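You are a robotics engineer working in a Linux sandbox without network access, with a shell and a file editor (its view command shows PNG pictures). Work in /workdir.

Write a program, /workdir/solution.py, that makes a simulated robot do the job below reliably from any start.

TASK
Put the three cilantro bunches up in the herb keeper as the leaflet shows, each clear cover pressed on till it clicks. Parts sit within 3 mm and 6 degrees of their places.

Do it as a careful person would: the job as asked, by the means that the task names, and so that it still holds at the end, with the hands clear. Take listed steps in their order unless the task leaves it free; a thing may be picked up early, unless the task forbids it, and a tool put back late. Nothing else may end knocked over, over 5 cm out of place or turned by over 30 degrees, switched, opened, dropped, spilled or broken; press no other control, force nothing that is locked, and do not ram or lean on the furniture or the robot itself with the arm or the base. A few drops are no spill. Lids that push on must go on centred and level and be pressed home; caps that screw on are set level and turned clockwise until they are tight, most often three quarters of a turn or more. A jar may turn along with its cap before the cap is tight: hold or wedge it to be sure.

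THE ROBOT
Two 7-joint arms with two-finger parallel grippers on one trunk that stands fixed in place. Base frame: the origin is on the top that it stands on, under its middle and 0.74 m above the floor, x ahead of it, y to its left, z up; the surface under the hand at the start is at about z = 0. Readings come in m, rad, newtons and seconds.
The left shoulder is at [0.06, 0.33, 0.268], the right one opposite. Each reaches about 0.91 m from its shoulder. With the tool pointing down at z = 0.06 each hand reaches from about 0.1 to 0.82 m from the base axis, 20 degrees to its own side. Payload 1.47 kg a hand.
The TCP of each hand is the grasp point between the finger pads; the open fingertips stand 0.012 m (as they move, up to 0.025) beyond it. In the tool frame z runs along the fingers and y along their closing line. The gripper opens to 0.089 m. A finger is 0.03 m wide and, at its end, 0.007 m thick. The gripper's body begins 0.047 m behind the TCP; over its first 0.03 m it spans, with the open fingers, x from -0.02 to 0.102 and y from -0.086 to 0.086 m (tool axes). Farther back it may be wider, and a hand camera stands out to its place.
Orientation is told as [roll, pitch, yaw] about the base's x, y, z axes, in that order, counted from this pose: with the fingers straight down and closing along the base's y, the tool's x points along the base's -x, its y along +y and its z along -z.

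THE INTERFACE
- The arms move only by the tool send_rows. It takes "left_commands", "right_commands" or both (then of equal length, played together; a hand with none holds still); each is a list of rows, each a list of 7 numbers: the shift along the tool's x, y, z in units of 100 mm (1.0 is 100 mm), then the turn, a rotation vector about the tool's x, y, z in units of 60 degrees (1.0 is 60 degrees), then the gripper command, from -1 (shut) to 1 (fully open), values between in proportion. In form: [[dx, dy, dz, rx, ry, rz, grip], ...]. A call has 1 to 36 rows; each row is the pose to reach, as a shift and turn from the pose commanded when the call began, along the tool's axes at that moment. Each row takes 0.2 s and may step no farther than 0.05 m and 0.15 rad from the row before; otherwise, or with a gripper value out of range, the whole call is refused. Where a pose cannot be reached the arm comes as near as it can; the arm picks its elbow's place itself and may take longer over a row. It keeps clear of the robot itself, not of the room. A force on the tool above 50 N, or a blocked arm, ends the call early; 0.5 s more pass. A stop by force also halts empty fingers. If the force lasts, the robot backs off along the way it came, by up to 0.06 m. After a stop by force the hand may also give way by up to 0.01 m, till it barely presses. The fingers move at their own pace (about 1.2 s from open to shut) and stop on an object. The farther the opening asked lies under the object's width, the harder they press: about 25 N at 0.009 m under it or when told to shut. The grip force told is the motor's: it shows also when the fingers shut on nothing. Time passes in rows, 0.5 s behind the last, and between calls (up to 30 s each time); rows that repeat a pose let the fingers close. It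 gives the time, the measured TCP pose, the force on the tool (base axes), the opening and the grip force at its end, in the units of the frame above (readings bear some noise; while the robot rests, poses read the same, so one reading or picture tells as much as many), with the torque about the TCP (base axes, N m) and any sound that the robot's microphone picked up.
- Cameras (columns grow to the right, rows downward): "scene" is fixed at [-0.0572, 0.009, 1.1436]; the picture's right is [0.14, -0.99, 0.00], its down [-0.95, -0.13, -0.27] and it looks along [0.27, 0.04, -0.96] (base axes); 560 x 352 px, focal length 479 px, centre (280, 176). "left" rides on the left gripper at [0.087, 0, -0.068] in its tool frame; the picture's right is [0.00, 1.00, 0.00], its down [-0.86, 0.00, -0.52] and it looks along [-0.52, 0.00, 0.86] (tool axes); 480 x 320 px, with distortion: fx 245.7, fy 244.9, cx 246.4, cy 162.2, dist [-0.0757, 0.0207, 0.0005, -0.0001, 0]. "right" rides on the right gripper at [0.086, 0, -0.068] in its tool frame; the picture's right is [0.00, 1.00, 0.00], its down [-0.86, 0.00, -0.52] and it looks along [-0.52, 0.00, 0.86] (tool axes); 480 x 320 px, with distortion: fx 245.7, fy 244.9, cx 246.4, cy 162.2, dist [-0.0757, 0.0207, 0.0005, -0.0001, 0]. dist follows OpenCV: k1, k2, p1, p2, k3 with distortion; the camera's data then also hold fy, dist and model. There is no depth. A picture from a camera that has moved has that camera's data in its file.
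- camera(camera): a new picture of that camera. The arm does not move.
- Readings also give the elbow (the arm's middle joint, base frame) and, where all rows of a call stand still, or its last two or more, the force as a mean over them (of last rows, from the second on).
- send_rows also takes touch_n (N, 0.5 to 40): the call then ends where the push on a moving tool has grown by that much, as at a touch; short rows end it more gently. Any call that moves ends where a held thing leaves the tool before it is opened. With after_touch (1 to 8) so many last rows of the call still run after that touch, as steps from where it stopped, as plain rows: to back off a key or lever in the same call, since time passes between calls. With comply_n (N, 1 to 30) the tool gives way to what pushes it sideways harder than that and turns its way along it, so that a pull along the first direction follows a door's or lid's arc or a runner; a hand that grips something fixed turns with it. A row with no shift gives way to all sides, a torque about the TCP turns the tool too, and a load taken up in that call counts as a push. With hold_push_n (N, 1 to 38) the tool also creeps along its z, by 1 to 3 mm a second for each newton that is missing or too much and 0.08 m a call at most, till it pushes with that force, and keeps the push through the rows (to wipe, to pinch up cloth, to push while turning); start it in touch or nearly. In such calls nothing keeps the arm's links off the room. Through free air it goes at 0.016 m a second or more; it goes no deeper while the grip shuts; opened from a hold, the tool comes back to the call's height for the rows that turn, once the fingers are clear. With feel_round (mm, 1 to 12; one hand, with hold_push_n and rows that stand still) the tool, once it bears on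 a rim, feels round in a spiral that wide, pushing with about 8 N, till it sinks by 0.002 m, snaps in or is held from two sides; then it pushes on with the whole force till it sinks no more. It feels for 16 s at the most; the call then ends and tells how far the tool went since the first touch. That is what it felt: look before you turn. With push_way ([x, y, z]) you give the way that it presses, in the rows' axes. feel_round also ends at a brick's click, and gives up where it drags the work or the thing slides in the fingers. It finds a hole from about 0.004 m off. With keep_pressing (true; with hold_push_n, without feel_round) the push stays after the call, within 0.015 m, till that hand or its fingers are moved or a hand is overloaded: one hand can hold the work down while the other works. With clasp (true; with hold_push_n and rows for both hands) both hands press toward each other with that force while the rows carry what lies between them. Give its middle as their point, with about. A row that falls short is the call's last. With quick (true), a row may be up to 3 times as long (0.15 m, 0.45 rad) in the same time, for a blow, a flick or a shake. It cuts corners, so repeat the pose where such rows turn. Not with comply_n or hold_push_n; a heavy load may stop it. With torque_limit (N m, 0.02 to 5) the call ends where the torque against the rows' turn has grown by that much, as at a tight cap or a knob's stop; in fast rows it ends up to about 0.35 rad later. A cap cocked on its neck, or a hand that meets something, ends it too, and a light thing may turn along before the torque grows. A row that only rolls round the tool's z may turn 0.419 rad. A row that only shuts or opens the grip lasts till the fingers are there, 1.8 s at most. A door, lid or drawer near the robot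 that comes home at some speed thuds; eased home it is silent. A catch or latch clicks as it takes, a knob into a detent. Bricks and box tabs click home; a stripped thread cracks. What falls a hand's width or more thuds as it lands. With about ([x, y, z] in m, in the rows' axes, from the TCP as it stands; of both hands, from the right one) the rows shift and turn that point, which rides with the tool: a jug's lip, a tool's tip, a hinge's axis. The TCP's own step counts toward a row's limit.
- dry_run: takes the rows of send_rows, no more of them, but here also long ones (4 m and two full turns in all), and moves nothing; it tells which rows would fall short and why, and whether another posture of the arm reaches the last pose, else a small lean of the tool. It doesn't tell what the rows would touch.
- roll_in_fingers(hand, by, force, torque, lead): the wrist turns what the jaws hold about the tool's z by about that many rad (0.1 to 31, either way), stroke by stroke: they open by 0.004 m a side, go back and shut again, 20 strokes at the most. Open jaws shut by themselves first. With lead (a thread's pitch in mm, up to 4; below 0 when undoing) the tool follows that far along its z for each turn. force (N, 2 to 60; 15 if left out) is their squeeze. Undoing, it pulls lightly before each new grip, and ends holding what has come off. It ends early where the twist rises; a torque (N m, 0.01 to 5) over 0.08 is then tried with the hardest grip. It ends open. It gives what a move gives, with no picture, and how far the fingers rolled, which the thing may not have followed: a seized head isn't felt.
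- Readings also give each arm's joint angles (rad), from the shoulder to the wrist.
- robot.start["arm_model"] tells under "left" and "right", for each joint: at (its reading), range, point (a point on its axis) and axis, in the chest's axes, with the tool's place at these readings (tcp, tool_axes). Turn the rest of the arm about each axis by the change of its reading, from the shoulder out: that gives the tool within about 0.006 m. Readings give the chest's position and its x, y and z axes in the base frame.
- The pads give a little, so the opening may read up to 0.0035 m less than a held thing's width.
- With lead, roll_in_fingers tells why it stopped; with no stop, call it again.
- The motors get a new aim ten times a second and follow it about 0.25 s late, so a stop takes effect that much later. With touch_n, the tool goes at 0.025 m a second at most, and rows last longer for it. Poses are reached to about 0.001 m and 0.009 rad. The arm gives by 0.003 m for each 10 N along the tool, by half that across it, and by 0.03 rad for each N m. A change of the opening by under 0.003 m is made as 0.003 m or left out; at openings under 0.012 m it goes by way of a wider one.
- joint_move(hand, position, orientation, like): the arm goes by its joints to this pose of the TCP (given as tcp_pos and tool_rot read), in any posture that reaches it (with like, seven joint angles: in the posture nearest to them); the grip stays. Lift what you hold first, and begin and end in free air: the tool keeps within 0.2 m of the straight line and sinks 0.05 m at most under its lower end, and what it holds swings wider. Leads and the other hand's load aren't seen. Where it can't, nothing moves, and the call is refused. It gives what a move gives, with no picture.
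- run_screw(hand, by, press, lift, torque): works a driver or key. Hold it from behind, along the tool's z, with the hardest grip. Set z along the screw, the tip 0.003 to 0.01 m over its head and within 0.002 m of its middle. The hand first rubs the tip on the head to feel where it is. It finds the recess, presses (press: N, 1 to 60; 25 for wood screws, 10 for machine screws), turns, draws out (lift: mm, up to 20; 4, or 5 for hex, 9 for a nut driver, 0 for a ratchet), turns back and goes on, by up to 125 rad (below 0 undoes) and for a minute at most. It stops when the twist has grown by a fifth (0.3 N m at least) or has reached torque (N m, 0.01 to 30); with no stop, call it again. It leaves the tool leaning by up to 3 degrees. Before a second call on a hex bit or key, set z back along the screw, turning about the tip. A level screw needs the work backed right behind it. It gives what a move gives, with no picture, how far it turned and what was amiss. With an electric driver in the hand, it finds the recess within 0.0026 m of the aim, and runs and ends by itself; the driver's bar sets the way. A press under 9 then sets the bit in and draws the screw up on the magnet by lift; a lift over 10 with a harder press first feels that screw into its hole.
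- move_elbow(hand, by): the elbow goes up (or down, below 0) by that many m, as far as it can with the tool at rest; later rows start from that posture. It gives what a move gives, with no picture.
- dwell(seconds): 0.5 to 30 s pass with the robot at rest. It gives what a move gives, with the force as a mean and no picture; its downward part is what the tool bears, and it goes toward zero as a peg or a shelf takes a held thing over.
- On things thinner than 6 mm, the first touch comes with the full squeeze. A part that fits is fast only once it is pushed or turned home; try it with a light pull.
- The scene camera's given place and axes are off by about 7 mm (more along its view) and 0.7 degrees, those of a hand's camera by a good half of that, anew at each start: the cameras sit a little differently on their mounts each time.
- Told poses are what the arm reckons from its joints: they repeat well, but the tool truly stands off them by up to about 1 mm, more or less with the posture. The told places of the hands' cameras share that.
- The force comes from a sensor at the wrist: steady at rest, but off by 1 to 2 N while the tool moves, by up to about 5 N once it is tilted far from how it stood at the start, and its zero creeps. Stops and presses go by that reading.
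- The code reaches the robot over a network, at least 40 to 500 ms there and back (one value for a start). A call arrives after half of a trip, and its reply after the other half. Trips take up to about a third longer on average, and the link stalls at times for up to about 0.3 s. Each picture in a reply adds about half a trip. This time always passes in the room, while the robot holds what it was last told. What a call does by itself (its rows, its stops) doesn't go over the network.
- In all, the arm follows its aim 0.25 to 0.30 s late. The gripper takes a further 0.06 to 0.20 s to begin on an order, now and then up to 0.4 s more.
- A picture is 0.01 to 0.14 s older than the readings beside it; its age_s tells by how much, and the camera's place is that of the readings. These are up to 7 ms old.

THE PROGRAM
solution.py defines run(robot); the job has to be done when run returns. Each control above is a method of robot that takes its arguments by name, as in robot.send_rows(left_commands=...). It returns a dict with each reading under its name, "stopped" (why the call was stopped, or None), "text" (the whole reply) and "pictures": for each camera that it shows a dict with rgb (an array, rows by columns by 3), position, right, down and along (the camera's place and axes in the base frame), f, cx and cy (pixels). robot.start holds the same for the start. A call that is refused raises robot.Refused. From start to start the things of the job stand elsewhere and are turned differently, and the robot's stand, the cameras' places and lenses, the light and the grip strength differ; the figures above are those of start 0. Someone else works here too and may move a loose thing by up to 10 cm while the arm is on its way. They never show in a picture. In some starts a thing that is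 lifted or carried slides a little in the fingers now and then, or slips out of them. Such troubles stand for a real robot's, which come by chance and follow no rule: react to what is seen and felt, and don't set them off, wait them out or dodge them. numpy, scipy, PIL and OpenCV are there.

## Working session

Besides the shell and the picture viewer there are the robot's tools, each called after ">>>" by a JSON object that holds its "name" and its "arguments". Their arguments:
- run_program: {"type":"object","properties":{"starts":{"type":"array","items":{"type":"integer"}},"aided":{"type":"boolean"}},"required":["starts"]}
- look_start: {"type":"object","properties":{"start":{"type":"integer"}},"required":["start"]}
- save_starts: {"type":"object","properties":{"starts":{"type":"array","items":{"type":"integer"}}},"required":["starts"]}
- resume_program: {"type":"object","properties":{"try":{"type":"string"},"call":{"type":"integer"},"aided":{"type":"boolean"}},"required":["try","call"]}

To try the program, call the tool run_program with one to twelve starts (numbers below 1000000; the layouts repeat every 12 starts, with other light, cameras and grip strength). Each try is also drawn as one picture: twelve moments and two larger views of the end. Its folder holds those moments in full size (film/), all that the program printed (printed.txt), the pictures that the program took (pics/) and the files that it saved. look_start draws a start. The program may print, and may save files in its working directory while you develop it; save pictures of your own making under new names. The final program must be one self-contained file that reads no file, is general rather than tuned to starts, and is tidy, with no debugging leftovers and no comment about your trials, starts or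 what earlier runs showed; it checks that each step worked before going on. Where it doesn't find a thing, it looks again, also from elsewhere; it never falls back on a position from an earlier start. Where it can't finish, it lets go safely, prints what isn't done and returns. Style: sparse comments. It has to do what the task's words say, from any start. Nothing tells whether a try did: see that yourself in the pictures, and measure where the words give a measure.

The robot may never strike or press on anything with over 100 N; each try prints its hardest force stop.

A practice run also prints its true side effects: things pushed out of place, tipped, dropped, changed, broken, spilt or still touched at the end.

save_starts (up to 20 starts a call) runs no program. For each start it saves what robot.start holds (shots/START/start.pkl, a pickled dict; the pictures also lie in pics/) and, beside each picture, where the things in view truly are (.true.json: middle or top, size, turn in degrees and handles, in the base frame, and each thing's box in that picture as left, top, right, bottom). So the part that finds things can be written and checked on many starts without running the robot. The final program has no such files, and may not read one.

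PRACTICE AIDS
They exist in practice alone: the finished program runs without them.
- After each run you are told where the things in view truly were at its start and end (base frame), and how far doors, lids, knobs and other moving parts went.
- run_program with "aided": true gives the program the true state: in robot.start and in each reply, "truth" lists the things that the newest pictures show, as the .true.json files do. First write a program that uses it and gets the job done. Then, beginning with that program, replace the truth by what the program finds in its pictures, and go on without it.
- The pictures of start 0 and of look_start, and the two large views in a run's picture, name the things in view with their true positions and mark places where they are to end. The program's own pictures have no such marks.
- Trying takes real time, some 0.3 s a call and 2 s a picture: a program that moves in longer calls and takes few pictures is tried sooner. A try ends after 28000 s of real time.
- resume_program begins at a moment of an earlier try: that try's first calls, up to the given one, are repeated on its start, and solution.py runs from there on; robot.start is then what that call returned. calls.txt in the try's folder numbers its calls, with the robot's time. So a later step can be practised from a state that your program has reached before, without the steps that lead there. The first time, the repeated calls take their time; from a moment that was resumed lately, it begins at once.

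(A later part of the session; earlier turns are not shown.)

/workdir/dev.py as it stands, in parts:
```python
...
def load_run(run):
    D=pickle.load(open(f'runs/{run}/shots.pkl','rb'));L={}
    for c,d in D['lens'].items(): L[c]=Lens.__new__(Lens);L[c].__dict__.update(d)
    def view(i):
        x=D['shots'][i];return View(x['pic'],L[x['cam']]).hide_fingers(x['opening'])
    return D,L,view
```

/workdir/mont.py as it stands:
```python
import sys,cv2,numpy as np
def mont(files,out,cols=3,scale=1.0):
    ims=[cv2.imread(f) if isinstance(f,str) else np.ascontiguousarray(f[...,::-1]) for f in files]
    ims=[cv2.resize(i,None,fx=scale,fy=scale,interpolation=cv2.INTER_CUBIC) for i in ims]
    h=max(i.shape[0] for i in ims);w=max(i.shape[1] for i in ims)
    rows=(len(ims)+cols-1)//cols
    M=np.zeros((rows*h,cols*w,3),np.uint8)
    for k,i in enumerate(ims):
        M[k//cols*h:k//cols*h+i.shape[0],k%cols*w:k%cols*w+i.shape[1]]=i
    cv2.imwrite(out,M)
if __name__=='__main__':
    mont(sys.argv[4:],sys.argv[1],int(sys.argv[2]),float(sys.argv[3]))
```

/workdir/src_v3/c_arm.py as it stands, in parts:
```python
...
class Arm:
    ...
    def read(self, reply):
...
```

```bash
cd /workdir; cat src/i_job.py
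```

```text
# ---------------------------------------------------------------- the job

class Job:
    def __init__(self, robot):
        self.robot = robot
        self.left, self.right = self.arms = [Arm(robot, side) for side in SIDES]
        self.scene = None
        self.round, self.doubted, self.unfound = 0, None, 0
        self.tries = dict.fromkeys(KINDS, 0)

    def other(self, arm):
        return self.right if arm is self.left else self.left

    def obstacles(self, arm, without=None):
        return self.scene.solids(without) + [self.other(arm).body()]

    # ------------------------------------------------------------ moving through the air

    def travel(self, arm, postures):
        """Takes the arm to the first of these postures that there is a free way to, above the loose parts."""
        obstacles, balls = self.obstacles(arm), arm.balls(fine=True)
        for q in postures[:4]:
            floor = min(CLUTTER_TOP, lowest(arm.p, arm.R, balls), lowest(*tool_pose(arm.side, q), balls)) - 0.024
            way = Space(arm.side, obstacles + [Box((0, 0, 0), np.eye(3), (2, 2, floor))], balls).route(arm.q, q)
            if way is not None and all(arm.joint_line(step) for step in way):
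                log("travel", arm.side, len(way), "miss", np.abs(arm.q - q).max(), "t", arm.reply["time_s"])
                return True
        if len(postures):
            log("no way", arm.side, len(postures))
        return False

    def travel_to_any(self, arm, poses, margin=0.025, also=()):
        postures = np.vstack([all_postures(arm.side, p, R, 30) for p, R in poses])
        clutter = Box((0, 0, 0), np.eye(3), (2, 2, CLUTTER_TOP - 0.03))
        gap = Space(arm.side, self.obstacles(arm) + [clutter, *also], arm.balls()).gap(postures)
        cost = norm(postures - arm.q) + 3 * tightness(gap, 0.06)
        order = np.argsort(cost)
        return self.travel(arm, postures[order[gap[order] > margin]][::5])

    def park(self, arm):
        place = np.array([0.27, 0.34 * arm.outward, 0.42])
        if norm(arm.p - place) > 0.03:
            self.travel_to_any(arm, [(place, R @ DOWN) for R in rot_z(np.radians(np.arange(0, 360, 30)))], 0.035)
        if arm.asked < FULL_OPENING - 0.003 and not arm.grip:
            arm.set_opening(FULL_OPENING)

    def point_camera(self, arm, eye, target, downs=range(0, 360, 30)):
        """Aims the camera so that the target shows clear of the fingers; downs are headings for the picture's foot."""
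        for lift in (0.0, 0.05, 0.1):
            poses = [arm.lens.tool_pose(eye + lift * Z, target, down) for down in heading(np.radians(downs))]
            if self.travel_to_any(arm, poses):
                return True
        return False

    # ------------------------------------------------------------ looking

    def view(self, arm, focus):
        """A view from the arm's camera, without what the arms hide of things that are as far off as the focus."""
        view, other = View(arm.picture(), arm.lens).hide_fingers(arm.opening), self.other(arm)
        hand = hand_balls(other.opening, True)
        hand = np.c_[tool_points(other.p, other.R, hand), hand[:, 3] + 0.001]
        view.hide_balls(np.vstack([arm.links()[LINK_FRAME < 5], other.links(), hand]), norm(focus - view.eye) + 0.03)
        return view

    def first_look(self):
        pictures = self.robot.start["pictures"]
        overview = View(pictures["scene"], Lens(pictures["scene"]))
        pose, match = find_keeper(overview, (0.35, 0.0), (0.16, 0.24), np.radians(np.arange(-90, 90, 6)))
        log("keeper", pose, match)
        views = [overview] + [View(pictures[arm.side], arm.lens).hide_fingers(arm.opening) for arm in self.arms]
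        self.scene = Scene(Keeper(pose), views, overview.eye)

    def calibrate(self, arm):
        """Fits the arm's camera to the empty base, seen from all round; returns those views."""
        keeper, pictures = self.scene.keeper, []
        for x, y, z, down in ((-0.09, 0, 0.22, 0), (0, 0.09, 0.23, -90), (0, -0.09, 0.23, 90), (0.04, 0, 0.32, 0)):
            eye = keeper.centre + [x, y * arm.outward, z]
            if self.point_camera(arm, eye, keeper.centre + BASE_TOP * Z, down * arm.outward + np.arange(-30, 31, 15)):
                pictures.append(arm.picture())
        if len(pictures) < 2:
            raise Trouble("the keeper base can't be looked at")
        pose, match = find_keeper(View(pictures[0], arm.lens), keeper.pose, (0.12, 0.12),
                                  keeper.pose[2] + np.radians(np.arange(-20, 21, 2)))
        log("keeper", pose, match)
        keeper.pose = pose
        calibrate(keeper, arm.lens, pictures)
        return [View(picture, arm.lens).hide_fingers(arm.opening) for picture in pictures]

    def arms_for(self, point):
        """Both arms, the one that is better placed for a point first."""
        return self.arms if point[1] > self.scene.keeper.pose[1] + 0.02 else self.arms[::-1]

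    def look_around(self, spot, height=0.28):
        """Views of a spot on the table from three sides, other ones each time."""
        arm, other = self.arms_for(spot)
        self.park(other)
        self.round += 1
        views = []
        for way in heading(np.radians(np.array([0, 120, 240]) + 50 * self.round)):
            eye = spot * [1, 1, 0] + 0.11 * way + height * Z
            eye[1] = np.clip(eye[1], self.scene.edges[1] + 0.1, self.scene.edges[0] - 0.06)
            if self.point_camera(arm, eye, spot):
                views.append(self.view(arm, spot))
        return views

    def survey(self, arm):
        y = self.scene.edges[arm is self.right] - 0.2 * arm.outward
        x = self.scene.keeper.pose[0]
        return [view for dx in (-0.1, 0.1) for view in self.look_around(np.array([x + dx, y, 0.02]), 0.32)]

    def get_to_know(self):
        self.first_look()
        self.park(self.left)
        views = self.calibrate(self.right) + self.survey(self.right)
        self.park(self.right)
        views += self.calibrate(self.left) + self.survey(self.left)
        self.scene.measure_room(views, 0.004)
        self.scene.measure_boards(views)
        self.scene.update(views)

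    def search(self, near):
        """Looks over the table, from near outward, for the parts that went missing since the last search."""
        left, right = self.scene.edges
        spots = grid([0.14, 0.36, 0.58], np.linspace(right + 0.13, left - 0.13, 4), [0.02])
        for spot in [near * [1, 1, 0] + 0.02 * Z, *spots[np.argsort(norm(spots - near))]]:
            if self.scene.missing(*KINDS) > self.unfound:
                self.scene.update(self.look_around(spot))
        self.unfound = self.scene.missing(*KINDS)

    def look_closely(self, kind):
        """Makes sure of the parts that may have moved, and of those of a kind that were seen poorly or from afar."""
        for _ in range(3):
            vague = [part for part in self.scene.loose if not part.views or part.kind is kind and (
                part.met < kind.least_met or sum(norm(view.eye - part.centre) < 0.36 for view in part.views) < 2)]
            if not vague:
                return
            together = [part.centre for part in vague if norm(part.centre - vague[0].centre) < 0.2]
            self.scene.update(self.look_around(np.mean(together, 0)))
            self.search(self.scene.lost_at)

    def review_keeper(self):
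        scene = self.scene
        views = self.look_around(scene.keeper.centre + 0.07 * Z, 0.3)
        if len(views) < 2:
            return
        empty = scene.open_slots(CUP)
        if scene.keeper.refit(views, empty)[1] < 0.25:
            pose = find_keeper(views[0], scene.keeper.pose, (0.12, 0.12), np.radians(np.arange(-40, 41, 3)))[0]
            keeper, met = Keeper(pose).refit(views, empty, (8, 6, 4, 3, 2, 1.5), 0.01)
            scene.keeper = keeper if met > 0.35 else scene.keeper
        scene.update(views)
        for slot, kinds in enumerate(scene.slots):
            following = KINDS[len(kinds):3][:1]
            if scene.missing(*following) > 0 and scene.is_seated(*following, slot, views):
                kinds.extend(following)
            elif kinds and COVER not in kinds and not scene.is_seated(kinds[-1], slot, views):
                self.press_home(self.right if slot else self.left, slot)
        log("slots", [len(kinds) for kinds in scene.slots])

    # ------------------------------------------------------------ taking a part

    def slot_put(self, arm, grip, slot, without=None):
        kind = grip.held.kind
        goal = self.scene.goal(kind, slot)
        goal.centre[2] += grip.drop(self.scene.top(slot))
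        lead = self.scene.top(slot) + 0.045 - goal.at(kind.low)[2]
        return Put(arm, self.obstacles(arm, without), goal, grip, lead)

    def plan_to_slot(self, arm, part, slot, without, limit=6.0):
        self.park(self.other(arm))
        return plan_transfer(arm, part, self.obstacles(arm, without),
                             lambda grip: self.slot_put(arm, grip, slot, without), limit)

    def choose(self, kind):
        """The arm, loose part and slot that are easiest to bring together, with the plan for it."""
        usual = self.left if kind in (CUP, HOLDER) else self.right
        for arm in (usual, self.other(usual)):
            for slot in self.scene.open_slots(kind)[::-arm.outward]:
                best = None
                for part in self.scene.loose_parts(kind):
                    plan = self.plan_to_slot(arm, part, slot, part, best[3][0] - 0.3 if best else 6.0)
                    best = (arm, part, slot, plan) if plan else best
                if best:
                    return best
        return None

    def take(self, arm, part, grip, pick):
        kind = part.kind
        log("take", arm.side, kind.name, part.centre, part.axis, "grip", grip.held.centre, grip.held.axis, "costs",
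            grip.cost, pick.cost, "R", pick.R[:, 2], pick.R[:, 0])
        if arm.opening < pick.opening:
            arm.set_opening(pick.opening)
        if not self.travel(arm, pick.postures):
            raise Trouble(f"there is no way to the {kind.name}", part.centre)
        arm.set_opening(pick.opening)
        view = self.view(arm, part.centre)
        seen = confirm(part, [view], spread=(.003, .003, .003, .05, .05))
        if seen and seen.matches(part, 0.006, 0.15):
            seen = fit_part(part, [view] + part.views[:4], (3,))
        elif self.doubted is not None and norm(self.doubted - part.centre) < 0.004:
            seen = part
        else:
            self.doubted = part.centre
            raise Trouble(f"the {kind.name} is not where it was", part.centre)
        report_part("before", seen)
        p, R = grip.nearest_pose(seen, pick.R)
        arm.move(p - 0.04 * R[:, 2], R, step=0.005, touch_n=4) or arm.creep(p)
        log("at part", (arm.p - p) * 1000, arm.force)
        if norm(arm.p - p) > 0.004 or not arm.shut_on(grip):
            arm.snags.append((p, R))
            arm.move(pick.start, pick.R, step=0.015)
            raise Trouble(f"the {kind.name} could not be gripped", part.centre)
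        self.scene.remove(part)
        if arm.move(p + pick.end - pick.p, R, step=0.012):
            raise Trouble(f"the {kind.name} could not be lifted", part.centre)
        log("lifted", arm.opening, arm.squeeze, arm.force)

    # ------------------------------------------------------------ laying a part down

    def resting_places(self, arm, part):
        return self.scene.resting_places(part, np.array([0.38, self.scene.keeper.pose[1] + 0.2 * arm.outward, 0]))

    def lay_down(self, arm, places):
        """Leaves the held part at the first of these places that can be reached."""
        for place in places:
            put = Put(arm, self.obstacles(arm), place, arm.grip, 0.11).best()
            if put and self.travel(arm, put.postures):
                log("lay down", place.centre, place.axis)
                arm.move(put.p + 0.03 * Z, put.R, step=0.005, touch_n=4) or arm.creep(put.p - 0.012 * Z)
                arm.let_go(put)
                self.scene.loose.append(place)
                return
        self.park(arm)
        start = arm.p
        arm.creep(start * [1, 1, 0])
        arm.grip = None
        arm.set_opening(FULL_OPENING)
        arm.move(start)
        raise Trouble("a part was set down just anywhere", start)

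    def shift(self, part, places, suits=lambda arm, place: True):
        """Moves a loose part to the first of the places(arm) that suits; returns whether there was a way to."""
        for arm in self.arms_for(part.centre):
            self.park(self.other(arm))
            obstacles = self.obstacles(arm, part)
            for place in places(arm):
                plan = plan_transfer(arm, part, obstacles, lambda grip: Put(arm, obstacles, place, grip, 0.11))
                if plan and suits(arm, place):
                    self.take(arm, part, *plan[1:3])
                    self.lay_down(arm, [place, *self.resting_places(arm, part)])
                    return True
        return False

    def make_reachable(self, kind):
        """Moves a part that can't be put up from where it lies, or else one that hems it in, to an open place."""
        parts, slot = self.scene.loose_parts(kind), self.scene.open_slots(kind)[0]
        around = [other for other in self.scene.loose if other not in parts
                  and any(clearance(other.rods(), part.skin(), 0.0) < 0.05 for part in parts)]
        for part in parts + around:
            if self.shift(part, lambda arm: self.resting_places(arm, part),
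                          lambda arm, place: part in around or self.plan_to_slot(arm, place, slot, part)):
                return
        raise Trouble(f"no {kind.name} can be reached", parts[0].centre)

    def secure_cover(self):
        """Stands up the cover that would roll off the table most easily when the herb board is jogged."""
        self.look_closely(COVER)
        cover = min(self.scene.loose_parts(COVER), key=self.scene.roll_to_edge, default=None)
        log("runs", [self.scene.roll_to_edge(part) for part in self.scene.loose_parts(COVER)])
        if cover and self.scene.roll_to_edge(cover) < 0.055:
            self.shift(cover, lambda arm: sorted(self.resting_places(arm, cover),
                                                 key=lambda place: (place.can_roll(), round(abs(place.axis[1])))))

    # ------------------------------------------------------------ putting a part up

    def post_watcher(self, arm, put):
        """Brings the other arm's camera to where it sees the held part from the side; False if it can't."""
        watcher, held = self.other(arm), arm.grip.part(arm.p, arm.R)
        end = held.at(held.kind.low)
        down = follow(arm.side, arm.q, put.p, put.R)
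        postures = [q for q in (down, follow(arm.side, down, put.end, put.R)) if np.isfinite(q).all()]
        ways = directions([50, 65], 14)
        hand, links = hand_balls(arm.opening), arm.links()
        blocking = [Balls(tool_points(arm.p, arm.R, hand), hand[:, 3]), Balls(links[:, :3], links[:, 3])]
        beside = [part for part in self.scene.put_up() if norm((part.centre - end)[:2]) > 0.04]
        blocking += self.scene.fixtures() + [rod for part in beside for rod in part.rods()]
        greens = [rod for part in beside if part.kind is BUNCH for rod in part.rods()]
        marks = [end, end - 0.075 * Z] if held.kind is COVER else [end + 0.01 * Z]
        rays = ways[:, None] * np.linspace(0.03, 0.28, 18)[:, None]
        sight = clearance(blocking, np.hstack([mark + rays for mark in marks]), 0.0)
        behind = clearance(greens, marks[-1] - rays, 0.0)
        across = np.abs(unit(ways * [1, 1, 0]) @ arm.R[:, 1])
        cost = 1 - across + tightness(sight, 0.025) + 0.3 * tightness(np.maximum(behind, 0), 0.02) + 0.3 * ways[:, 2]
        cost += 0.15 * norm(end + 0.25 * ways - watcher.p)
        target = end - min(0.05, (end[2] - BASE_TOP) / 2) * Z
        for i in np.argsort(cost)[:24]:
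            for distance in (0.23, 0.29):
                poses = [watcher.lens.tool_pose(end + distance * ways[i], target, down)
                         for down in heading(ROLLS[::3]) @ frame_about(ways[i]).T]
                if sight[i] > 0 and self.travel_to_any(watcher, poses, also=[arm.body(q) for q in postures]):
                    log("watcher", ways[i], distance, "across", across[i], "sight", sight[i], "behind", behind[i])
                    return True
        log("no watcher")
        return False

    def insert(self, arm, slot, put, views):
        """Lowers the held part into its slot; returns whether it got there."""
        scene, kind = self.scene, arm.grip.held.kind
        keeper, met = scene.keeper.refit(views, scene.open_slots(CUP))
        if met < 0.1 and len(views) > 1:
            raise Trouble("the keeper base is not where it was")
        goal = scene.goal(kind, slot, keeper if met > 0.3 else None)
        goal.centre[2] += arm.grip.drop(scene.top(slot))
        p, R = arm.grip.nearest_pose(goal, put.R)
        rim = p + (scene.top(slot) - goal.at(kind.low)[2]) * Z
        aside = np.zeros(3)
        if kind is COVER:
            bunch = leaning_bunch(scene.goal(BUNCH, slot), views)
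            report_part("leaning", bunch)
            aside = (bunch.at(BUNCH.high - 0.012) - goal.centre) * [1, 1, 0]
        if arm.move(rim + aside + 0.008 * Z, R, step=0.005, touch_n=4):
            return False
        if kind is COVER and (arm.creep(rim + aside - 0.02 * Z) > 0.004 or arm.creep(rim - 0.055 * Z) > 0.004):
            log("on leaves", (arm.p - rim) * 1000)
            return False
        short = arm.creep(p - (0.0 if kind is BUNCH else 0.002) * Z)
        log("down", (arm.p - p) * 1000, arm.force)
        if short > 0.007 and kind is not BUNCH:
            arm.push_down(8, rows=3, feel_round=4)
            short = arm.creep(np.r_[arm.p[:2], p[2] - 0.002]) if arm.p[2] > p[2] else 0
            log("down again", (arm.p - p) * 1000, arm.force)
        return short < (0.012 if kind is BUNCH else 0.007)

    def measure_grip(self, arm, lookers):
        """Finds how the part sits in the fingers; returns the views, and whether it sits about as was thought."""
        guess = arm.grip.part(arm.p, arm.R)
        views = [self.view(looker, guess.centre) for looker in lookers]
        seen = held_part(guess, views) or guess
        arm.grip = Grip(Part(seen.kind, (seen.centre - arm.p) @ arm.R, seen.axis @ arm.R), arm.grip.width)
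        log("hold", (seen.centre - guess.centre) * 1000, np.degrees(angle_between(seen.axis, guess.axis)))
        report_part("held", seen)
        return views, seen.matches(guess, 0.006, 0.1)

    def put_up(self, arm, slot, put):
        scene, kind, watcher = self.scene, arm.grip.held.kind, self.other(arm)
        for attempt in range(4):
            self.park(watcher)
            if attempt or not self.travel(arm, put.postures):
                put = self.slot_put(arm, arm.grip, slot).best()
                if not put or not self.travel(arm, put.postures):
                    raise Trouble(f"there is no way to the keeper with the {kind.name}")
            log("put", slot, put.cost, put.R[:, 2], put.R[:, 0])
            lookers = [arm, watcher] if self.post_watcher(arm, put) else [arm]
            views, as_planned = self.measure_grip(arm, lookers)
            if as_planned:
                if self.insert(arm, slot, put, views):
                    break
                arm.snags.append((put.p, put.R))
                arm.move(np.r_[arm.p[:2], put.start[2]], step=0.01)
        else:
            raise Trouble(f"the {kind.name} does not go into its place")
        if kind is COVER and (arm.push_down(13) or arm.push_down(20)):
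            scene.clicked.add(slot)
        scene.slots[slot].append(kind)
        arm.let_go(put)
        arm.snags.clear()
        goal = scene.goal(kind, slot)
        if kind is COVER:
            seated = slot in scene.clicked
        else:
            seated = scene.is_seated(kind, slot, [self.view(looker, goal.centre) for looker in lookers])
        if not seated and not self.press_home(arm, slot):
            raise Trouble(f"the {kind.name} is not in its place", goal.centre)

    def press_home(self, arm, slot):
        """Presses a slot's top part home with the fingertips; if it isn't felt to be there, strikes it off the slot."""
        kind, seated = self.scene.slots[slot][-1], False
        if kind in RIM_OPENING:
            self.park(self.other(arm))
            top = self.scene.goal(kind, slot).at(kind.high) + finger_tip(RIM_OPENING[kind]) * Z
            above = top + (0.06 if kind is COVER else 0.08) * Z
            if not self.travel_to_any(arm, [(above, R @ DOWN) for R in rot_z(ROLLS[::3])]):
                raise Trouble(f"there is no way to the top of the {kind.name}")
            arm.set_opening(RIM_OPENING[kind])
            arm.move(top + 0.025 * Z, step=0.005, touch_n=4) or arm.creep(top - 0.007 * Z)
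            log("top", kind.name, (arm.p - top) * 1000)
            if -0.004 < arm.p[2] - top[2] < 0.015:
                if any(arm.push_down(force) for force in ((13, 22, 34) if kind is COVER else (10,))):
                    self.scene.clicked.add(slot)
                seated = arm.p[2] - top[2] < (0.006 if kind is COVER else 0.002)
                log("pressed", (arm.p - top) * 1000)
            arm.move(above, step=0.015)
        if not seated:
            self.scene.slots[slot].pop()
        return seated

    # ------------------------------------------------------------ the whole

    def bring(self, kind):
        self.look_closely(kind)
        if not self.scene.loose_parts(kind):
            self.tries[kind] += 3
            self.unfound = 0
            raise Trouble(f"no {kind.name} is in sight", self.scene.lost_at)
        choice = self.choose(kind)
        if not choice:
            return self.make_reachable(kind)
        arm, part, slot, (_, grip, pick, put) = choice
        self.take(arm, part, grip, pick)
        self.put_up(arm, slot, put)

    def empty_hands(self):
        for arm in self.arms:
            arm.read(self.robot.dwell(seconds=0.5))
            if arm.grip:
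                self.park(self.other(arm))
                self.lay_down(arm, self.resting_places(arm, arm.grip.held))

    def recover(self, trouble):
        """Empties the hands and finds out anew where things are."""
        self.empty_hands()
        near = self.scene.keeper.centre if trouble.near is None else trouble.near
        at_keeper = self.scene.keeper.box().distance(near * [1, 1, 0]) < 0.01
        if not at_keeper:
            self.scene.update(self.look_around(near))
        if at_keeper or self.scene.missing(*KINDS) > self.unfound:
            self.review_keeper()
        self.search(near)

    def attempt(self, step, *arguments):
        """Runs a step, and after trouble gets back to a known state."""
        for _ in range(5):
            try:
                return step(*arguments)
            except Trouble as trouble:
                log("TROUBLE", trouble, trouble.near)
                step, arguments = self.recover, [trouble]
        raise arguments[0]

    def work(self):
        self.get_to_know()
        self.attempt(self.search, self.scene.keeper.centre)
        while kind := next((kind for kind in KINDS if self.scene.open_slots(kind) and self.tries[kind] < 12), None):
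            if kind is BUNCH and not self.tries[kind]:
                self.attempt(self.secure_cover)
            self.tries[kind] += 1
            self.attempt(self.bring, kind)

    def finish(self):
        """Leaves the hands empty and clear; returns what is not done."""
        try:
            self.empty_hands()
            for arm in self.arms:
                self.park(arm)
        except Trouble as trouble:
            print("The hands could not be cleared:", trouble)
        slots = self.scene.slots
        return ([f"place {slot + 1} has no {KINDS[len(kinds)].name}" for slot, kinds in enumerate(slots) if COVER not in kinds]
                + [f"cover {slot + 1} did not click" for slot, kinds in enumerate(slots)
                   if COVER in kinds and slot not in self.scene.clicked])


def run(robot):
    job = Job(robot)
    try:
        job.work()
    except Trouble as trouble:
        print("Stopped:", trouble)
    undone = job.finish()
    print("Not done: " + "; ".join(undone) if undone else "Done: all three covers clicked.")
```

```bash
cd /workdir; ls runs | grep 024; cat dev.py; grep -n "TROUBLE\|STOP\|^loose\|lay down\|^end\|^top\|^pressed\|down again\|MOVED\|^take\|^runs" runs/024_start18/log.txt | cut -c1-330 | tail -60
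```

```text
024_start12
024_start13
024_start14
024_start15
024_start16
024_start17
024_start18
024_start19
024_start20
024_start21
024_start22
024_start23
import sys,time,pickle,glob,json
for f in sorted(glob.glob('src/*.py')): exec(compile(open(f).read(),f,'exec'))
np.set_printoptions(precision=4,suppress=True,linewidth=170)
from mont import mont
VERB=[True]
def log(*a):
    if VERB[0]: print(*[np.round(x,4).tolist() if isinstance(x,np.ndarray) else round(float(x),4) if isinstance(x,(float,np.floating)) else x for x in a])
report=report_part=lambda *a:None
def things(r):
    T=r['truth'];return T['things'] if isinstance(T,dict) else T
def load(s,run='007'):
    S=pickle.load(open(f'runs/{run}_start{s}/shots.pkl','rb'));st=pickle.load(open(f'shots/{s}/start.pkl','rb'))
    L={c:Arm(type('R',(),{'start':st}),c).lens for c in SIDES};sc=st['pictures']['scene'];L['scene']=Lens(sc)
    pose,q=find_keeper(View(sc,L['scene']),[.35,0],[.15,.2],np.radians([-3,0,3]));pose,q=find_keeper(View(S[0]['pic'],L['right']),pose,[.04,.04],pose[2]+np.radians([-4,-2,0,2,4]));K=Keeper(pose)
    for c in ('right','left'): calibrate(K,L[c],[x['pic'] for x in S if x['cam']==c and x['tag']=='cal'])
    for x in S:
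        x['view']=View(x['pic'],L[x['cam']])
        if x['cam']!='scene': x['view'].hide_fingers(.0888)
    return S,K,L
def draw(v,pts,centre=None,half=60,K=4,img=None):
    im=np.clip((v.rgb if img is None else img)*1.3,0,255).astype(np.uint8)[...,::-1]
    if centre is None: o=np.zeros(2);im=cv2.resize(im,None,fx=K,fy=K,interpolation=cv2.INTER_CUBIC)
    else:
        o=np.round(v.project(centre))-half;im=cv2.resize(cv2.getRectSubPix(np.ascontiguousarray(im),(2*half+1,2*half+1),tuple(map(float,o+half))),None,fx=K,fy=K,interpolation=cv2.INTER_CUBIC)
    for u in (v.project(pts)-o+.5)*K-.5 if len(pts) else []:
        cv2.circle(im,tuple(np.round(np.clip(u,-1e4,1e4)).astype(int).tolist()),1,(255,0,255),-1)
    return im
KN={k.name:k for k in KINDS}
def fake_arm(side,q,opening=.06):
    a=Arm.__new__(Arm);a.side=side;a.outward=1 if side=='left' else -1;a.q=np.array(q);a.p,a.R=tool_pose(side,a.q);a.opening=opening;a.grip=None;a.snags=[];a.asked=opening;a.reply={'time_s':0};st=pickle.load(open('shots/0/start.pkl','rb'));a.lens=Arm(type('R',(),{'start':st}),side).lens;return a
def restore(s):
    j=Job.__new__(Job);j.left,j.right=j.arms=[fake_arm(c,s['q'][c]) for c in SIDES]
    sc=j.scene=Scene.__new__(Scene);sc.keeper=Keeper(s['keeper']);sc.scene_eye=np.array(s['eye']);sc.edges=s['edges']
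    e=sc.easel=Easel.__new__(Easel);e.pose=np.array(s['easel']);e.margin=.004
    B=[Box(*b) for b in s['boards']];sc.boards,sc.rails=B[:2],B[2:];sc.clicked=set();sc.loose=[Part(KN[n],np.array(c),np.array(a)) for n,c,a in s['loose']]
    sc.slots=[[KN[n] for n in k] for k in s['slots']];sc.standing={}
    j.round,j.doubted,j.unfound=0,None,0;j.tries=dict.fromkeys(KINDS,0);sc.lost_at=sc.keeper.centre
    for a in j.arms:
        def jl(q,a=a): a.q=q;a.p,a.R=tool_pose(a.side,q);return True
        def so(o,a=a): a.opening=a.asked=o
        a.joint_line=jl;a.set_opening=so
    return j
def load_run(run):
    D=pickle.load(open(f'runs/{run}/shots.pkl','rb'));L={}
    for c,d in D['lens'].items(): L[c]=Lens.__new__(Lens);L[c].__dict__.update(d)
    def view(i):
        x=D['shots'][i];return View(x['pic'],L[x['cam']]).hide_fingers(x['opening'])
    return D,L,view
99:loose cu(233,422,27|84|0.66) st(416,106,28|0|0.76) st(338,140,28|0|0.82) st(395,309,28|0|0.79) bu(283,-395,30|89|0.69) bu(284,-320,31|90|0.73) bu(279,-470,28|90|0.73) co(478,-462,38|89|0.73) co(415,-532,37|90|0.73) co(469,-234,38|90|0.61) cu(156,215,26|85|0.77) cpu 29
108:loose st(416,106,28|0|0.76) st(338,140,28|0|0.82) bu(283,-395,30|89|0.69) bu(284,-320,31|90|0.73) bu(279,-470,28|90|0.73) co(478,-462,38|89|0.73) co(415,-532,37|90|0.73) co(469,-234,38|90|0.61) cu(156,215,26|85|0.77) cu(233,422,27|84|0.75) st(395,309,28|0|0.87) cpu 31
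111:take right cup [0.1559, 0.2155, 0.0263] [-0.9897, -0.1084, 0.0933] grip [-0.0159, 0.0, 0.0178] [0.9659, 0.0, -0.2588] costs 2.0974 0.9956 R [0.136, 0.3472, -0.9279] [-0.9882, -0.0191, -0.152]
117:  MOVED call 87 send_rows keeper cup [0.154, 0.216, 0.026] 85
129:  MOVED call 95 send_rows keeper cup [0.35, -0.074, 0.043] 0
142:loose st(416,106,28|0|0.76) st(338,140,28|0|0.82) bu(283,-395,30|89|0.69) bu(284,-320,31|90|0.73) bu(279,-470,28|90|0.73) co(478,-462,38|89|0.73) co(415,-532,37|90|0.73) co(469,-234,38|90|0.61) cu(234,422,27|84|0.74) st(395,310,29|1|0.84) cpu 90
145:take left cup [0.2336, 0.422, 0.0266] [0.014, 0.9945, 0.1041] grip [-0.0087, 0.0, 0.0132] [-0.9659, 0.0, 0.2588] costs 2.8509 1.0045 R [-0.1627, 0.3588, -0.9191] [-0.0581, -0.9334, -0.3541]
154:lay down [0.28, 0.25, 0.038] [1.0, 0.0, 0.0]
155:  MOVED call 118 send_rows keeper cup [0.279, 0.25, 0.038] 91
156:  MOVED call 119 send_rows keeper cup [0.276, 0.243, 0.036] 85
157:  MOVED call 120 send_rows keeper cup [0.275, 0.238, 0.036] 85
167:loose st(416,106,28|0|0.76) bu(283,-395,30|89|0.69) bu(284,-320,31|90|0.73) bu(279,-470,28|90|0.73) co(478,-462,38|89|0.73) co(415,-532,37|90|0.73) co(469,-234,38|90|0.61) st(338,140,28|0|0.83) st(395,309,28|1|0.86) cu(276,239,36|85|0.75) cpu 99
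169:take left cup [0.2756, 0.2391, 0.0361] [0.994, -0.061, 0.0908] grip [0.0117, 0.0, 0.0212] [-0.7071, 0.0, -0.7071] costs 0.6318 0.9195 R [-0.6388, 0.0392, -0.7684] [-0.767, 0.0471, 0.64]
188:  MOVED call 146 send_rows keeper cup [0.351, 0.011, 0.043] 0
196:take left stem holder [0.4164, 0.1057, 0.0279] [0.0047, -0.0015, 1.0] grip [0.0034, 0.0, 0.0186] [-0.2588, 0.0, -0.9659] costs 0.048 0.2759 R [0.1618, -0.1968, -0.967] [-0.6221, 0.7403, -0.2548]
230:loose bu(284,-320,31|90|0.73) bu(279,-470,28|90|0.73) co(478,-462,38|89|0.73) co(415,-532,37|90|0.73) st(338,140,28|0|0.83) st(395,309,28|1|0.86) bu(278,-393,32|83|0.74) co(469,-234,37|91|0.69) cpu 122
233:take left stem holder [0.3384, 0.14, 0.028] [-0.0022, 0.0018, 1.0] grip [0.0, 0.0, 0.019] [0.0, 0.0, -1.0] costs 0.0 0.1626 R [0.0022, -0.0018, -1.0] [0.866, 0.5, 0.0011]
259:take left stem holder [0.3951, 0.309, 0.0285] [0.0007, -0.0115, 0.9999] grip [0.0, 0.0, 0.019] [0.0, 0.0, -1.0] costs 0.0 0.1682 R [-0.0007, 0.0115, -0.9999] [0.866, 0.5, 0.0051]
283:runs [np.float64(0.018431113398978887), np.float64(0.07967552312055969), np.float64(0.04713773854213091)]
285:take right cover [0.4776, -0.4619, 0.038] [0.026, 0.9996, 0.0121] grip [0.0561, 0.0, 0.049] [-0.8192, 0.0, -0.5736] costs 0.845 0.7161 R [-0.0146, -0.5635, -0.826] [-0.0215, -0.8257, 0.5637]
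291:  MOVED call 236 send_rows clear cover [0.455, -0.285, 0.038] 90
293:  MOVED call 237 send_rows clear cover [0.452, -0.284, 0.038] 89
294:  MOVED call 237 send_rows clear cover [0.421, -0.479, 0.037] 90
297:lay down [0.58, -0.37, 0.0035] [0.0, 0.0, 1.0]
308:loose co(469,-234,37|91|0.69) co(580,-370,4|0|0.00) bu(286,-320,31|86|0.72) bu(279,-470,29|88|0.73) co(421,-532,37|90|0.73) bu(283,-395,30|89|0.72) cpu 142
321:loose bu(279,-470,29|88|0.73) co(421,-532,37|90|0.73) co(463,-233,37|89|0.63) bu(292,-320,28|92|0.63) bu(285,-396,27|91|0.63) cpu 143
332:loose bu(279,-470,29|88|0.73) bu(292,-320,28|92|0.63) bu(285,-396,27|91|0.63) co(420,-531,37|90|0.78) co(462,-232,36|90|0.72) co(420,-532,37|90|0.78) cpu 145
345:loose bu(280,-470,29|90|0.74) bu(290,-320,30|91|0.65) bu(283,-395,29|90|0.75) co(420,-531,38|89|0.68) co(464,-232,38|88|0.71) co(420,-531,38|89|0.68) cpu 145
347:take right bunch [0.2796, -0.4704, 0.029] [0.9992, -0.0382, 0.0069] grip [0.0097, 0.0, 0.0103] [0.9659, 0.0, -0.2588] costs 0.4583 0.8576 R [-0.252, 0.0096, -0.9677] [0.967, -0.037, -0.2521]
366:  MOVED call 286 send_rows keeper cup [0.349, 0.011, 0.043] 0
385:loose bu(290,-320,30|91|0.65) co(464,-232,38|88|0.71) co(420,-531,37|90|0.72) co(420,-531,37|90|0.72) cpu 236
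394:loose co(464,-232,38|88|0.71) co(420,-531,37|90|0.72) co(420,-531,37|90|0.72) bu(285,-320,29|94|0.77) bu(282,-395,30|90|0.74) cpu 237
403:loose co(420,-531,37|90|0.72) co(420,-531,37|90|0.72) bu(285,-320,29|94|0.77) co(463,-233,37|89|0.66) bu(280,-392,38|78|0.77) cpu 238
412:loose co(420,-531,37|90|0.72) co(420,-531,37|90|0.72) co(463,-233,37|89|0.66) bu(285,-320,30|91|0.71) bu(282,-395,30|90|0.75) cpu 239
414:take right bunch [0.2854, -0.32, 0.0298] [0.9992, -0.0352, -0.0183] grip [0.0097, 0.0, 0.0103] [0.9659, 0.0, -0.2588] costs 0.4583 0.8622 R [-0.2763, 0.0097, -0.961] [0.9604, -0.0338, -0.2765]
446:loose co(463,-233,37|89|0.66) co(421,-531,37|90|0.72) co(421,-531,37|90|0.72) bu(280,-396,33|82|0.76) cpu 262
457:loose co(421,-531,37|90|0.72) co(421,-531,37|90|0.72) co(463,-233,36|89|0.67) cpu 263
466:loose co(421,-531,37|90|0.72) co(421,-531,37|90|0.72) co(463,-233,38|88|0.71) bu(281,-395,31|89|0.73) cpu 265
468:take right bunch [0.2806, -0.3949, 0.0308] [0.9992, -0.0375, 0.0111] grip [-0.0097, 0.0, 0.0103] [-0.9659, 0.0, -0.2588] costs 0.2083 0.7412 R [-0.2479, 0.0093, -0.9687] [-0.9681, 0.0363, 0.2481]
488:  MOVED call 378 send_rows keeper cup [0.35, -0.158, 0.043] 0
501:loose co(463,-233,38|88|0.71) co(421,-531,37|90|0.72) co(421,-531,37|90|0.72) cpu 274
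509:loose co(421,-531,37|90|0.72) co(421,-531,37|90|0.72) co(463,-233,37|90|0.61) cpu 275
511:take right cover [0.463, -0.2333, 0.0368] [-0.2141, -0.9768, 0.0056] grip [0.0561, 0.0, 0.049] [-0.8192, 0.0, -0.5736] costs 0.845 1.3805 R [0.1218, 0.5558, -0.8224] [0.176, 0.8033, 0.569]
544:loose co(420,-531,37|90|0.69) co(420,-531,37|90|0.69) cpu 282
547:TROUBLE no cover can be reached [0.4204, -0.5313, 0.0371]
556:loose co(421,-531,37|90|0.68) co(421,-531,37|90|0.67) cpu 331
559:TROUBLE no cover can be reached [0.4209, -0.5314, 0.0366]
568:loose co(421,-531,37|90|0.72) co(421,-531,37|90|0.72) cpu 387
571:TROUBLE no cover can be reached [0.4206, -0.5312, 0.0369]
580:loose co(421,-531,36|90|0.70) co(421,-531,36|90|0.70) cpu 439
583:TROUBLE no cover can be reached [0.4207, -0.5314, 0.0361]
592:loose co(420,-531,36|90|0.74) co(420,-531,36|90|0.74) cpu 491
595:TROUBLE no cover can be reached [0.4204, -0.5314, 0.0362]
604:loose co(421,-531,36|90|0.70) co(421,-531,36|90|0.70) cpu 542
607:TROUBLE no cover can be reached [0.4207, -0.5313, 0.0362]
616:loose co(421,-531,36|90|0.70) co(421,-531,36|90|0.70) cpu 606
619:TROUBLE no cover can be reached [0.4207, -0.5314, 0.0364]
643:    log("TROUBLE", trouble, trouble.near)
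646:    if NT[0]>MAXTROUBLE: raise Abort('troubles')
650:end cpu 661.4064 t 1456.4
```

```bash
cd /workdir; sed -n '283,346p;511,546p' runs/024_start18/log.txt | cut -c1-260; ls runs/024_start18
```

```text
runs [np.float64(0.018431113398978887), np.float64(0.07967552312055969), np.float64(0.04713773854213091)]
travel left 1 miss 0.0738 t 574.3
take right cover [0.4776, -0.4619, 0.038] [0.026, 0.9996, 0.0121] grip [0.0561, 0.0, 0.049] [-0.8192, 0.0, -0.5736] costs 0.845 0.7161 R [-0.0146, -0.5635, -0.826] [-0.0215, -0.8257, 0.5637]
travel right 2 miss 0.0985 t 589.1
  pic 63 call 232
confirm cover [0.4771, -0.4626, 0.0371] [0.0229, 0.9997, 0.0074] 1 met 0.7887 0.7397
   TRUE before cover [0.48, -0.41, 0.038] tilt 90 est-true [-1.3, 0.6, 0.6] 89.5
at part [0.2771, -0.1741, -0.3214] [-0.2, -1.0, 0.0]
  MOVED call 236 send_rows clear cover [0.455, -0.285, 0.038] 90
shut 0.056 25.6 [0.1, -0.8, -0.1]
  MOVED call 237 send_rows clear cover [0.452, -0.284, 0.038] 89
  MOVED call 237 send_rows clear cover [0.421, -0.479, 0.037] 90
lifted 0.056 25.4 [0.0, -1.3, -0.7]
travel right 2 miss 0.0841 t 617.4
lay down [0.58, -0.37, 0.0035] [0.0, 0.0, 1.0]
travel right 2 miss 0.259 t 637.4
  pic 64 call 246
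travel right 1 miss 0.0232 t 640.8
  pic 65 call 248
travel right 1 miss 0.0128 t 643.2
  pic 66 call 250
confirm bunch [0.2855, -0.3202, 0.0309] [0.9957, -0.0684, 0.0618] 3 met 0.7203 0.594
confirm bunch [0.2794, -0.4701, 0.0292] [0.999, -0.0367, 0.0262] 3 met 0.7307 0.6034
confirm cover [0.421, -0.5318, 0.0368] [0.0034, 1.0, -0.0035] 3 met 0.732 0.5585
confirm bunch [0.2825, -0.3949, 0.0296] [0.9986, -0.046, 0.025] 3 met 0.7229 0.5243
loose co(469,-234,37|91|0.69) co(580,-370,4|0|0.00) bu(286,-320,31|86|0.72) bu(279,-470,29|88|0.73) co(421,-532,37|90|0.73) bu(283,-395,30|89|0.72) cpu 142
travel right 1 miss 0.0312 t 647.3
  pic 67 call 252
travel right 1 miss 0.0461 t 651.0
  pic 68 call 254
travel right 1 miss 0.0152 t 653.8
  pic 69 call 256
confirm cover [0.4626, -0.2325, 0.0367] [-0.2159, -0.9763, 0.0116] 3 met 0.6345 0.568
confirm cover [0.5818, -0.3704, 0.0015] [-0.0326, 0.0277, 0.9991] 3 met 0.3051 0.1175
confirm bunch [0.2925, -0.3204, 0.0285] [0.9988, -0.0312, -0.0373] 2 met 0.6299 0.0
confirm bunch [0.285, -0.396, 0.0268] [0.9984, -0.0518, -0.0233] 2 met 0.6315 0.0
identify cover [0.4445, -0.2256, 0.0362] [-0.4763, -0.8791, 0.0142] 3 0.1307 met 0.3051 0.1615 0.0353
identify cover [0.45, -0.2024, 0.0218] [-0.3637, -0.8992, -0.2434] 2 0.1388 met 0.2473 0.208 0.307
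loose bu(279,-470,29|88|0.73) co(421,-532,37|90|0.73) co(463,-233,37|89|0.63) bu(292,-320,28|92|0.63) bu(285,-396,27|91|0.63) cpu 143
travel right 1 miss 0.0106 t 657.9
  pic 70 call 258
travel right 1 miss 0.018 t 663.5
  pic 71 call 261
travel right 1 miss 0.0269 t 666.4
  pic 72 call 263
confirm cover [0.4204, -0.5315, 0.037] [0.0066, 1.0, 0.0046] 2 met 0.7812 0.4988
confirm cover [0.4623, -0.2324, 0.0364] [-0.2338, -0.9723, -0.0009] 2 met 0.7217 0.471
identify cover [0.4638, -0.2284, 0.0391] [-0.3874, -0.913, -0.1281] 2 0.1887 met 0.2979 0.3252 0.4939
identify cover [0.4203, -0.5317, 0.0368] [0.0087, 0.9999, 0.0052] 2 0.1625 met 0.7805 0.5013 0.6928
loose bu(279,-470,29|88|0.73) bu(292,-320,28|92|0.63) bu(285,-396,27|91|0.63) co(420,-531,37|90|0.78) co(462,-232,36|90|0.72) co(420,-532,37|90|0.78) cpu 145
travel right 1 miss 0.0116 t 670.4
  pic 73 call 265
travel right 1 miss 0.0058 t 672.9
  pic 74 call 267
travel right 1 miss 0.0058 t 677.0
  pic 75 call 269
confirm bunch [0.2796, -0.4704, 0.029] [0.9992, -0.0382, 0.0069] 3 met 0.7365 0.6738
confirm bunch [0.29, -0.3203, 0.0301] [0.9992, -0.0381, -0.0101] 3 met 0.6451 0.0
confirm bunch [0.2828, -0.3951, 0.0295] [0.9991, -0.0409, -0.007] 3 met 0.749 0.4933
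confirm cover [0.4202, -0.5308, 0.0381] [-0.0106, 0.9998, 0.0149] 2 met 0.6822 0.4274
confirm cover [0.4637, -0.2323, 0.038] [-0.2224, -0.9745, 0.0315] 2 met 0.7112 0.4516
confirm cover [0.4202, -0.5308, 0.0381] [-0.0106, 0.9998, 0.0151] 2 met 0.6825 0.4272
loose bu(280,-470,29|90|0.74) bu(290,-320,30|91|0.65) bu(283,-395,29|90|0.75) co(420,-531,38|89|0.68) co(464,-232,38|88|0.71) co(420,-531,38|89|0.68) cpu 145
  snap 7
take right cover [0.463, -0.2333, 0.0368] [-0.2141, -0.9768, 0.0056] grip [0.0561, 0.0, 0.049] [-0.8192, 0.0, -0.5736] costs 0.845 1.3805 R [0.1218, 0.5558, -0.8224] [0.176, 0.8033, 0.569]
travel right 2 miss 0.0496 t 1094.3
  pic 118 call 401
confirm cover [0.4634, -0.2321, 0.0355] [-0.2051, -0.9782, 0.032] 1 met 0.6339 0.5768
   TRUE before cover [0.452, -0.284, 0.038] tilt 89 est-true [0.2, -0.3, -0.8] 89.0
at part [-0.3148, 0.1904, 0.2703] [-1.1, 0.1, 1.0]
shut 0.0553 27.5 [-1.0, -0.3, 1.3]
lifted 0.0553 27.3 [-1.1, 0.3, 0.6]
travel right 2 miss 0.019 t 1118.0
put 0 0.9739 [0.7698, -0.2802, -0.5736] [-0.539, 0.1962, -0.8192]
travel left 1 miss 0.035 t 1120.7
watcher [0.417, 0.8047, 0.4226] 0.23 across 0.992 sight 0.0351 behind 0.0188
  pic 119 call 410
  pic 120 call 411
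held fits 0.5124 0.5124 [0.0, 0.0, 0.0] 0.5246
hold [-0.0065, 0.9391, 0.1933] 0.2683
   TRUE held cover [0.35, 0.012, 0.263] tilt 1 est-true [0.1, 0.4, -0.4] 0.2
base from here [0.3, 0.0, -2.3, 0.8] 0.7581
lean [-0.0922, 0.0793, 0.9926] 0.5812 -0.0904
   TRUE leaning bunch [0.346, 0.015, 0.09] tilt 9 est-true [0.6, 0.0, -0.3] 7.0
down [0.4, -0.1, 2.2] [-0.8, -0.4, 2.0]
push 13 {} [0.3429, 0.0146, 0.1409] [-1.2, -2.5, 12.4] 
  NOTE call 417 heard: snap
push 20 {} [0.3431, 0.0144, 0.1396] [-3.2, -3.8, 21.3] heard: snap
travel left 1 miss 0.0161 t 1155.6
travel right 2 miss 0.0092 t 1159.7
  pic 121 call 423
travel right 1 miss 0.0071 t 1164.1
  pic 122 call 425
travel right 1 miss 0.0461 t 1167.0
  pic 123 call 427
confirm cover [0.4204, -0.5313, 0.0371] [0.0076, 1.0, 0.0002] 3 met 0.6898 0.5508
confirm cover [0.4204, -0.5313, 0.0371] [0.0076, 1.0, 0.0001] 3 met 0.6898 0.5501
loose co(420,-531,37|90|0.69) co(420,-531,37|90|0.69) cpu 282
  snap 11
travel right 1 miss 0.0049 t 1172.0
calls.txt
film
film.png
log.txt
pics
printed.txt
shots.pkl
solution.py
```

```bash
cd /workdir; cat > t1.py <<'E'
exec(open('dev.py').read())
D,L,view=load_run('024_start18')
ims=[]
for i in (67,68,69,121,122,123):
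    v=view(i);ims.append(np.clip(v.raw,0,255).astype(np.uint8))
    print(i,v.eye,[ (t['name'],t['centre'],t['tilt']) for t in D['shots'][i]['truth'] if t['name'] in('clear cover',)])
mont(ims,'v/a.png',3,1.3)
E
python3 t1.py
```

```text
67 [ 0.417  -0.32    0.2766] [('clear cover', [0.452, -0.284, 0.038], 89), ('clear cover', [0.581, -0.37, 0.056], 0), ('clear cover', [0.421, -0.479, 0.037], 90)]
68 [ 0.5931 -0.3841  0.2771] [('clear cover', [0.452, -0.284, 0.038], 89), ('clear cover', [0.581, -0.37, 0.056], 0), ('clear cover', [0.421, -0.479, 0.037], 90)]
69 [ 0.5597 -0.1989  0.276 ] [('clear cover', [0.452, -0.284, 0.038], 89), ('clear cover', [0.581, -0.37, 0.056], 0), ('clear cover', [0.421, -0.479, 0.037], 90)]
121 [ 0.4565 -0.4286  0.2761] [('clear cover', [0.367, -0.008, 0.123], 16), ('clear cover', [0.421, -0.479, 0.037], 90)]
122 [ 0.3151 -0.4899  0.2773] [('clear cover', [0.367, -0.008, 0.123], 16), ('clear cover', [0.581, -0.37, 0.056], 0), ('clear cover', [0.421, -0.479, 0.037], 90)]
123 [ 0.4901 -0.4892  0.2757] [('clear cover', [0.367, -0.008, 0.123], 16), ('clear cover', [0.581, -0.37, 0.056], 0), ('clear cover', [0.421, -0.479, 0.037], 90)]
```

View /workdir/v/a.png

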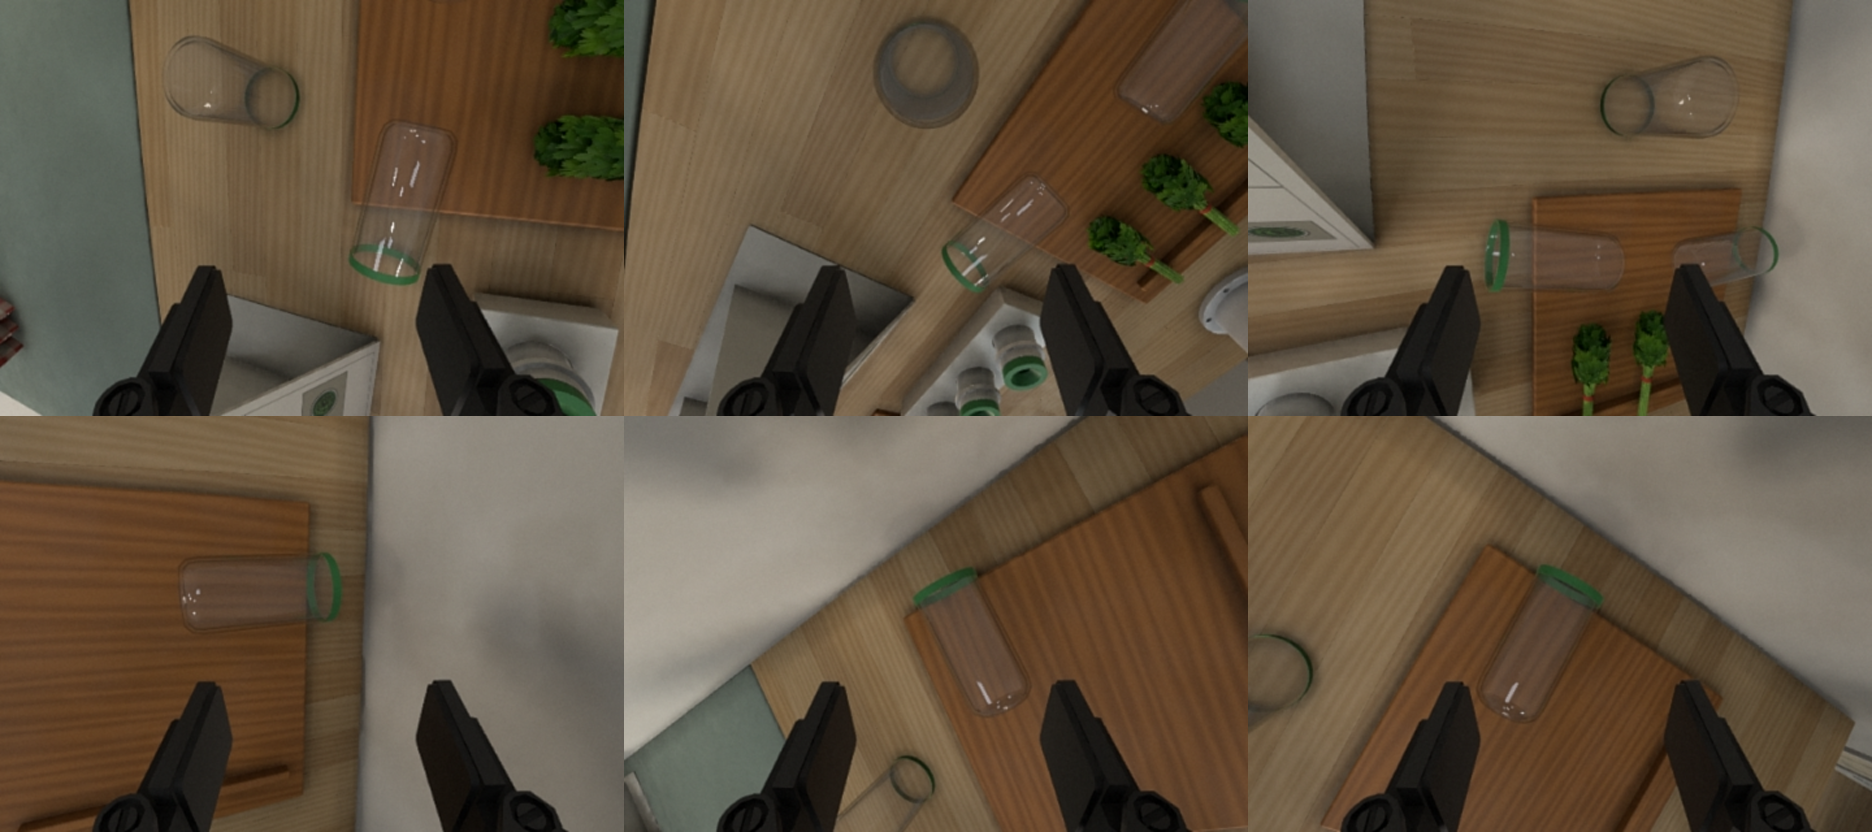

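```bash
cd /workdir; grep -n "^41[0-9]\|^42[0-4]" runs/024_start18/calls.txt | cut -c1-420; head -3 runs/024_start18/calls.txt | cut -c1-300; ls runs/024_start18/film; cat runs/024_start18/printed.txt | head
```

```text
410:410 1121.1 s camera
411:411 1121.7 s camera
412:412 1125.1 s send_rows
413:413 1129.8 s send_rows
414:414 1135.7 s send_rows
415:415 1142.9 s send_rows
416:416 1145.8 s send_rows
417:417 1148.7 s send_rows
418:418 1151.1 s send_rows
419:419 1153.1 s send_rows
420:420 1155.6 s joint_move
421:421 1158.2 s joint_move
422:422 1159.7 s joint_move
423:423 1160.1 s camera
424:424 1164.1 s joint_move
1 3.0 s joint_move
2 4.3 s joint_move
3 4.3 s camera
00_0s.png
01_34s.png
02_84s.png
03_152s.png
04_223s.png
05_327s.png
06_459s.png
07_635s.png
08_856s.png
09_1057s.png
10_1252s.png
11_1456s.png
EXC <run_path>.Abort: troubles
```

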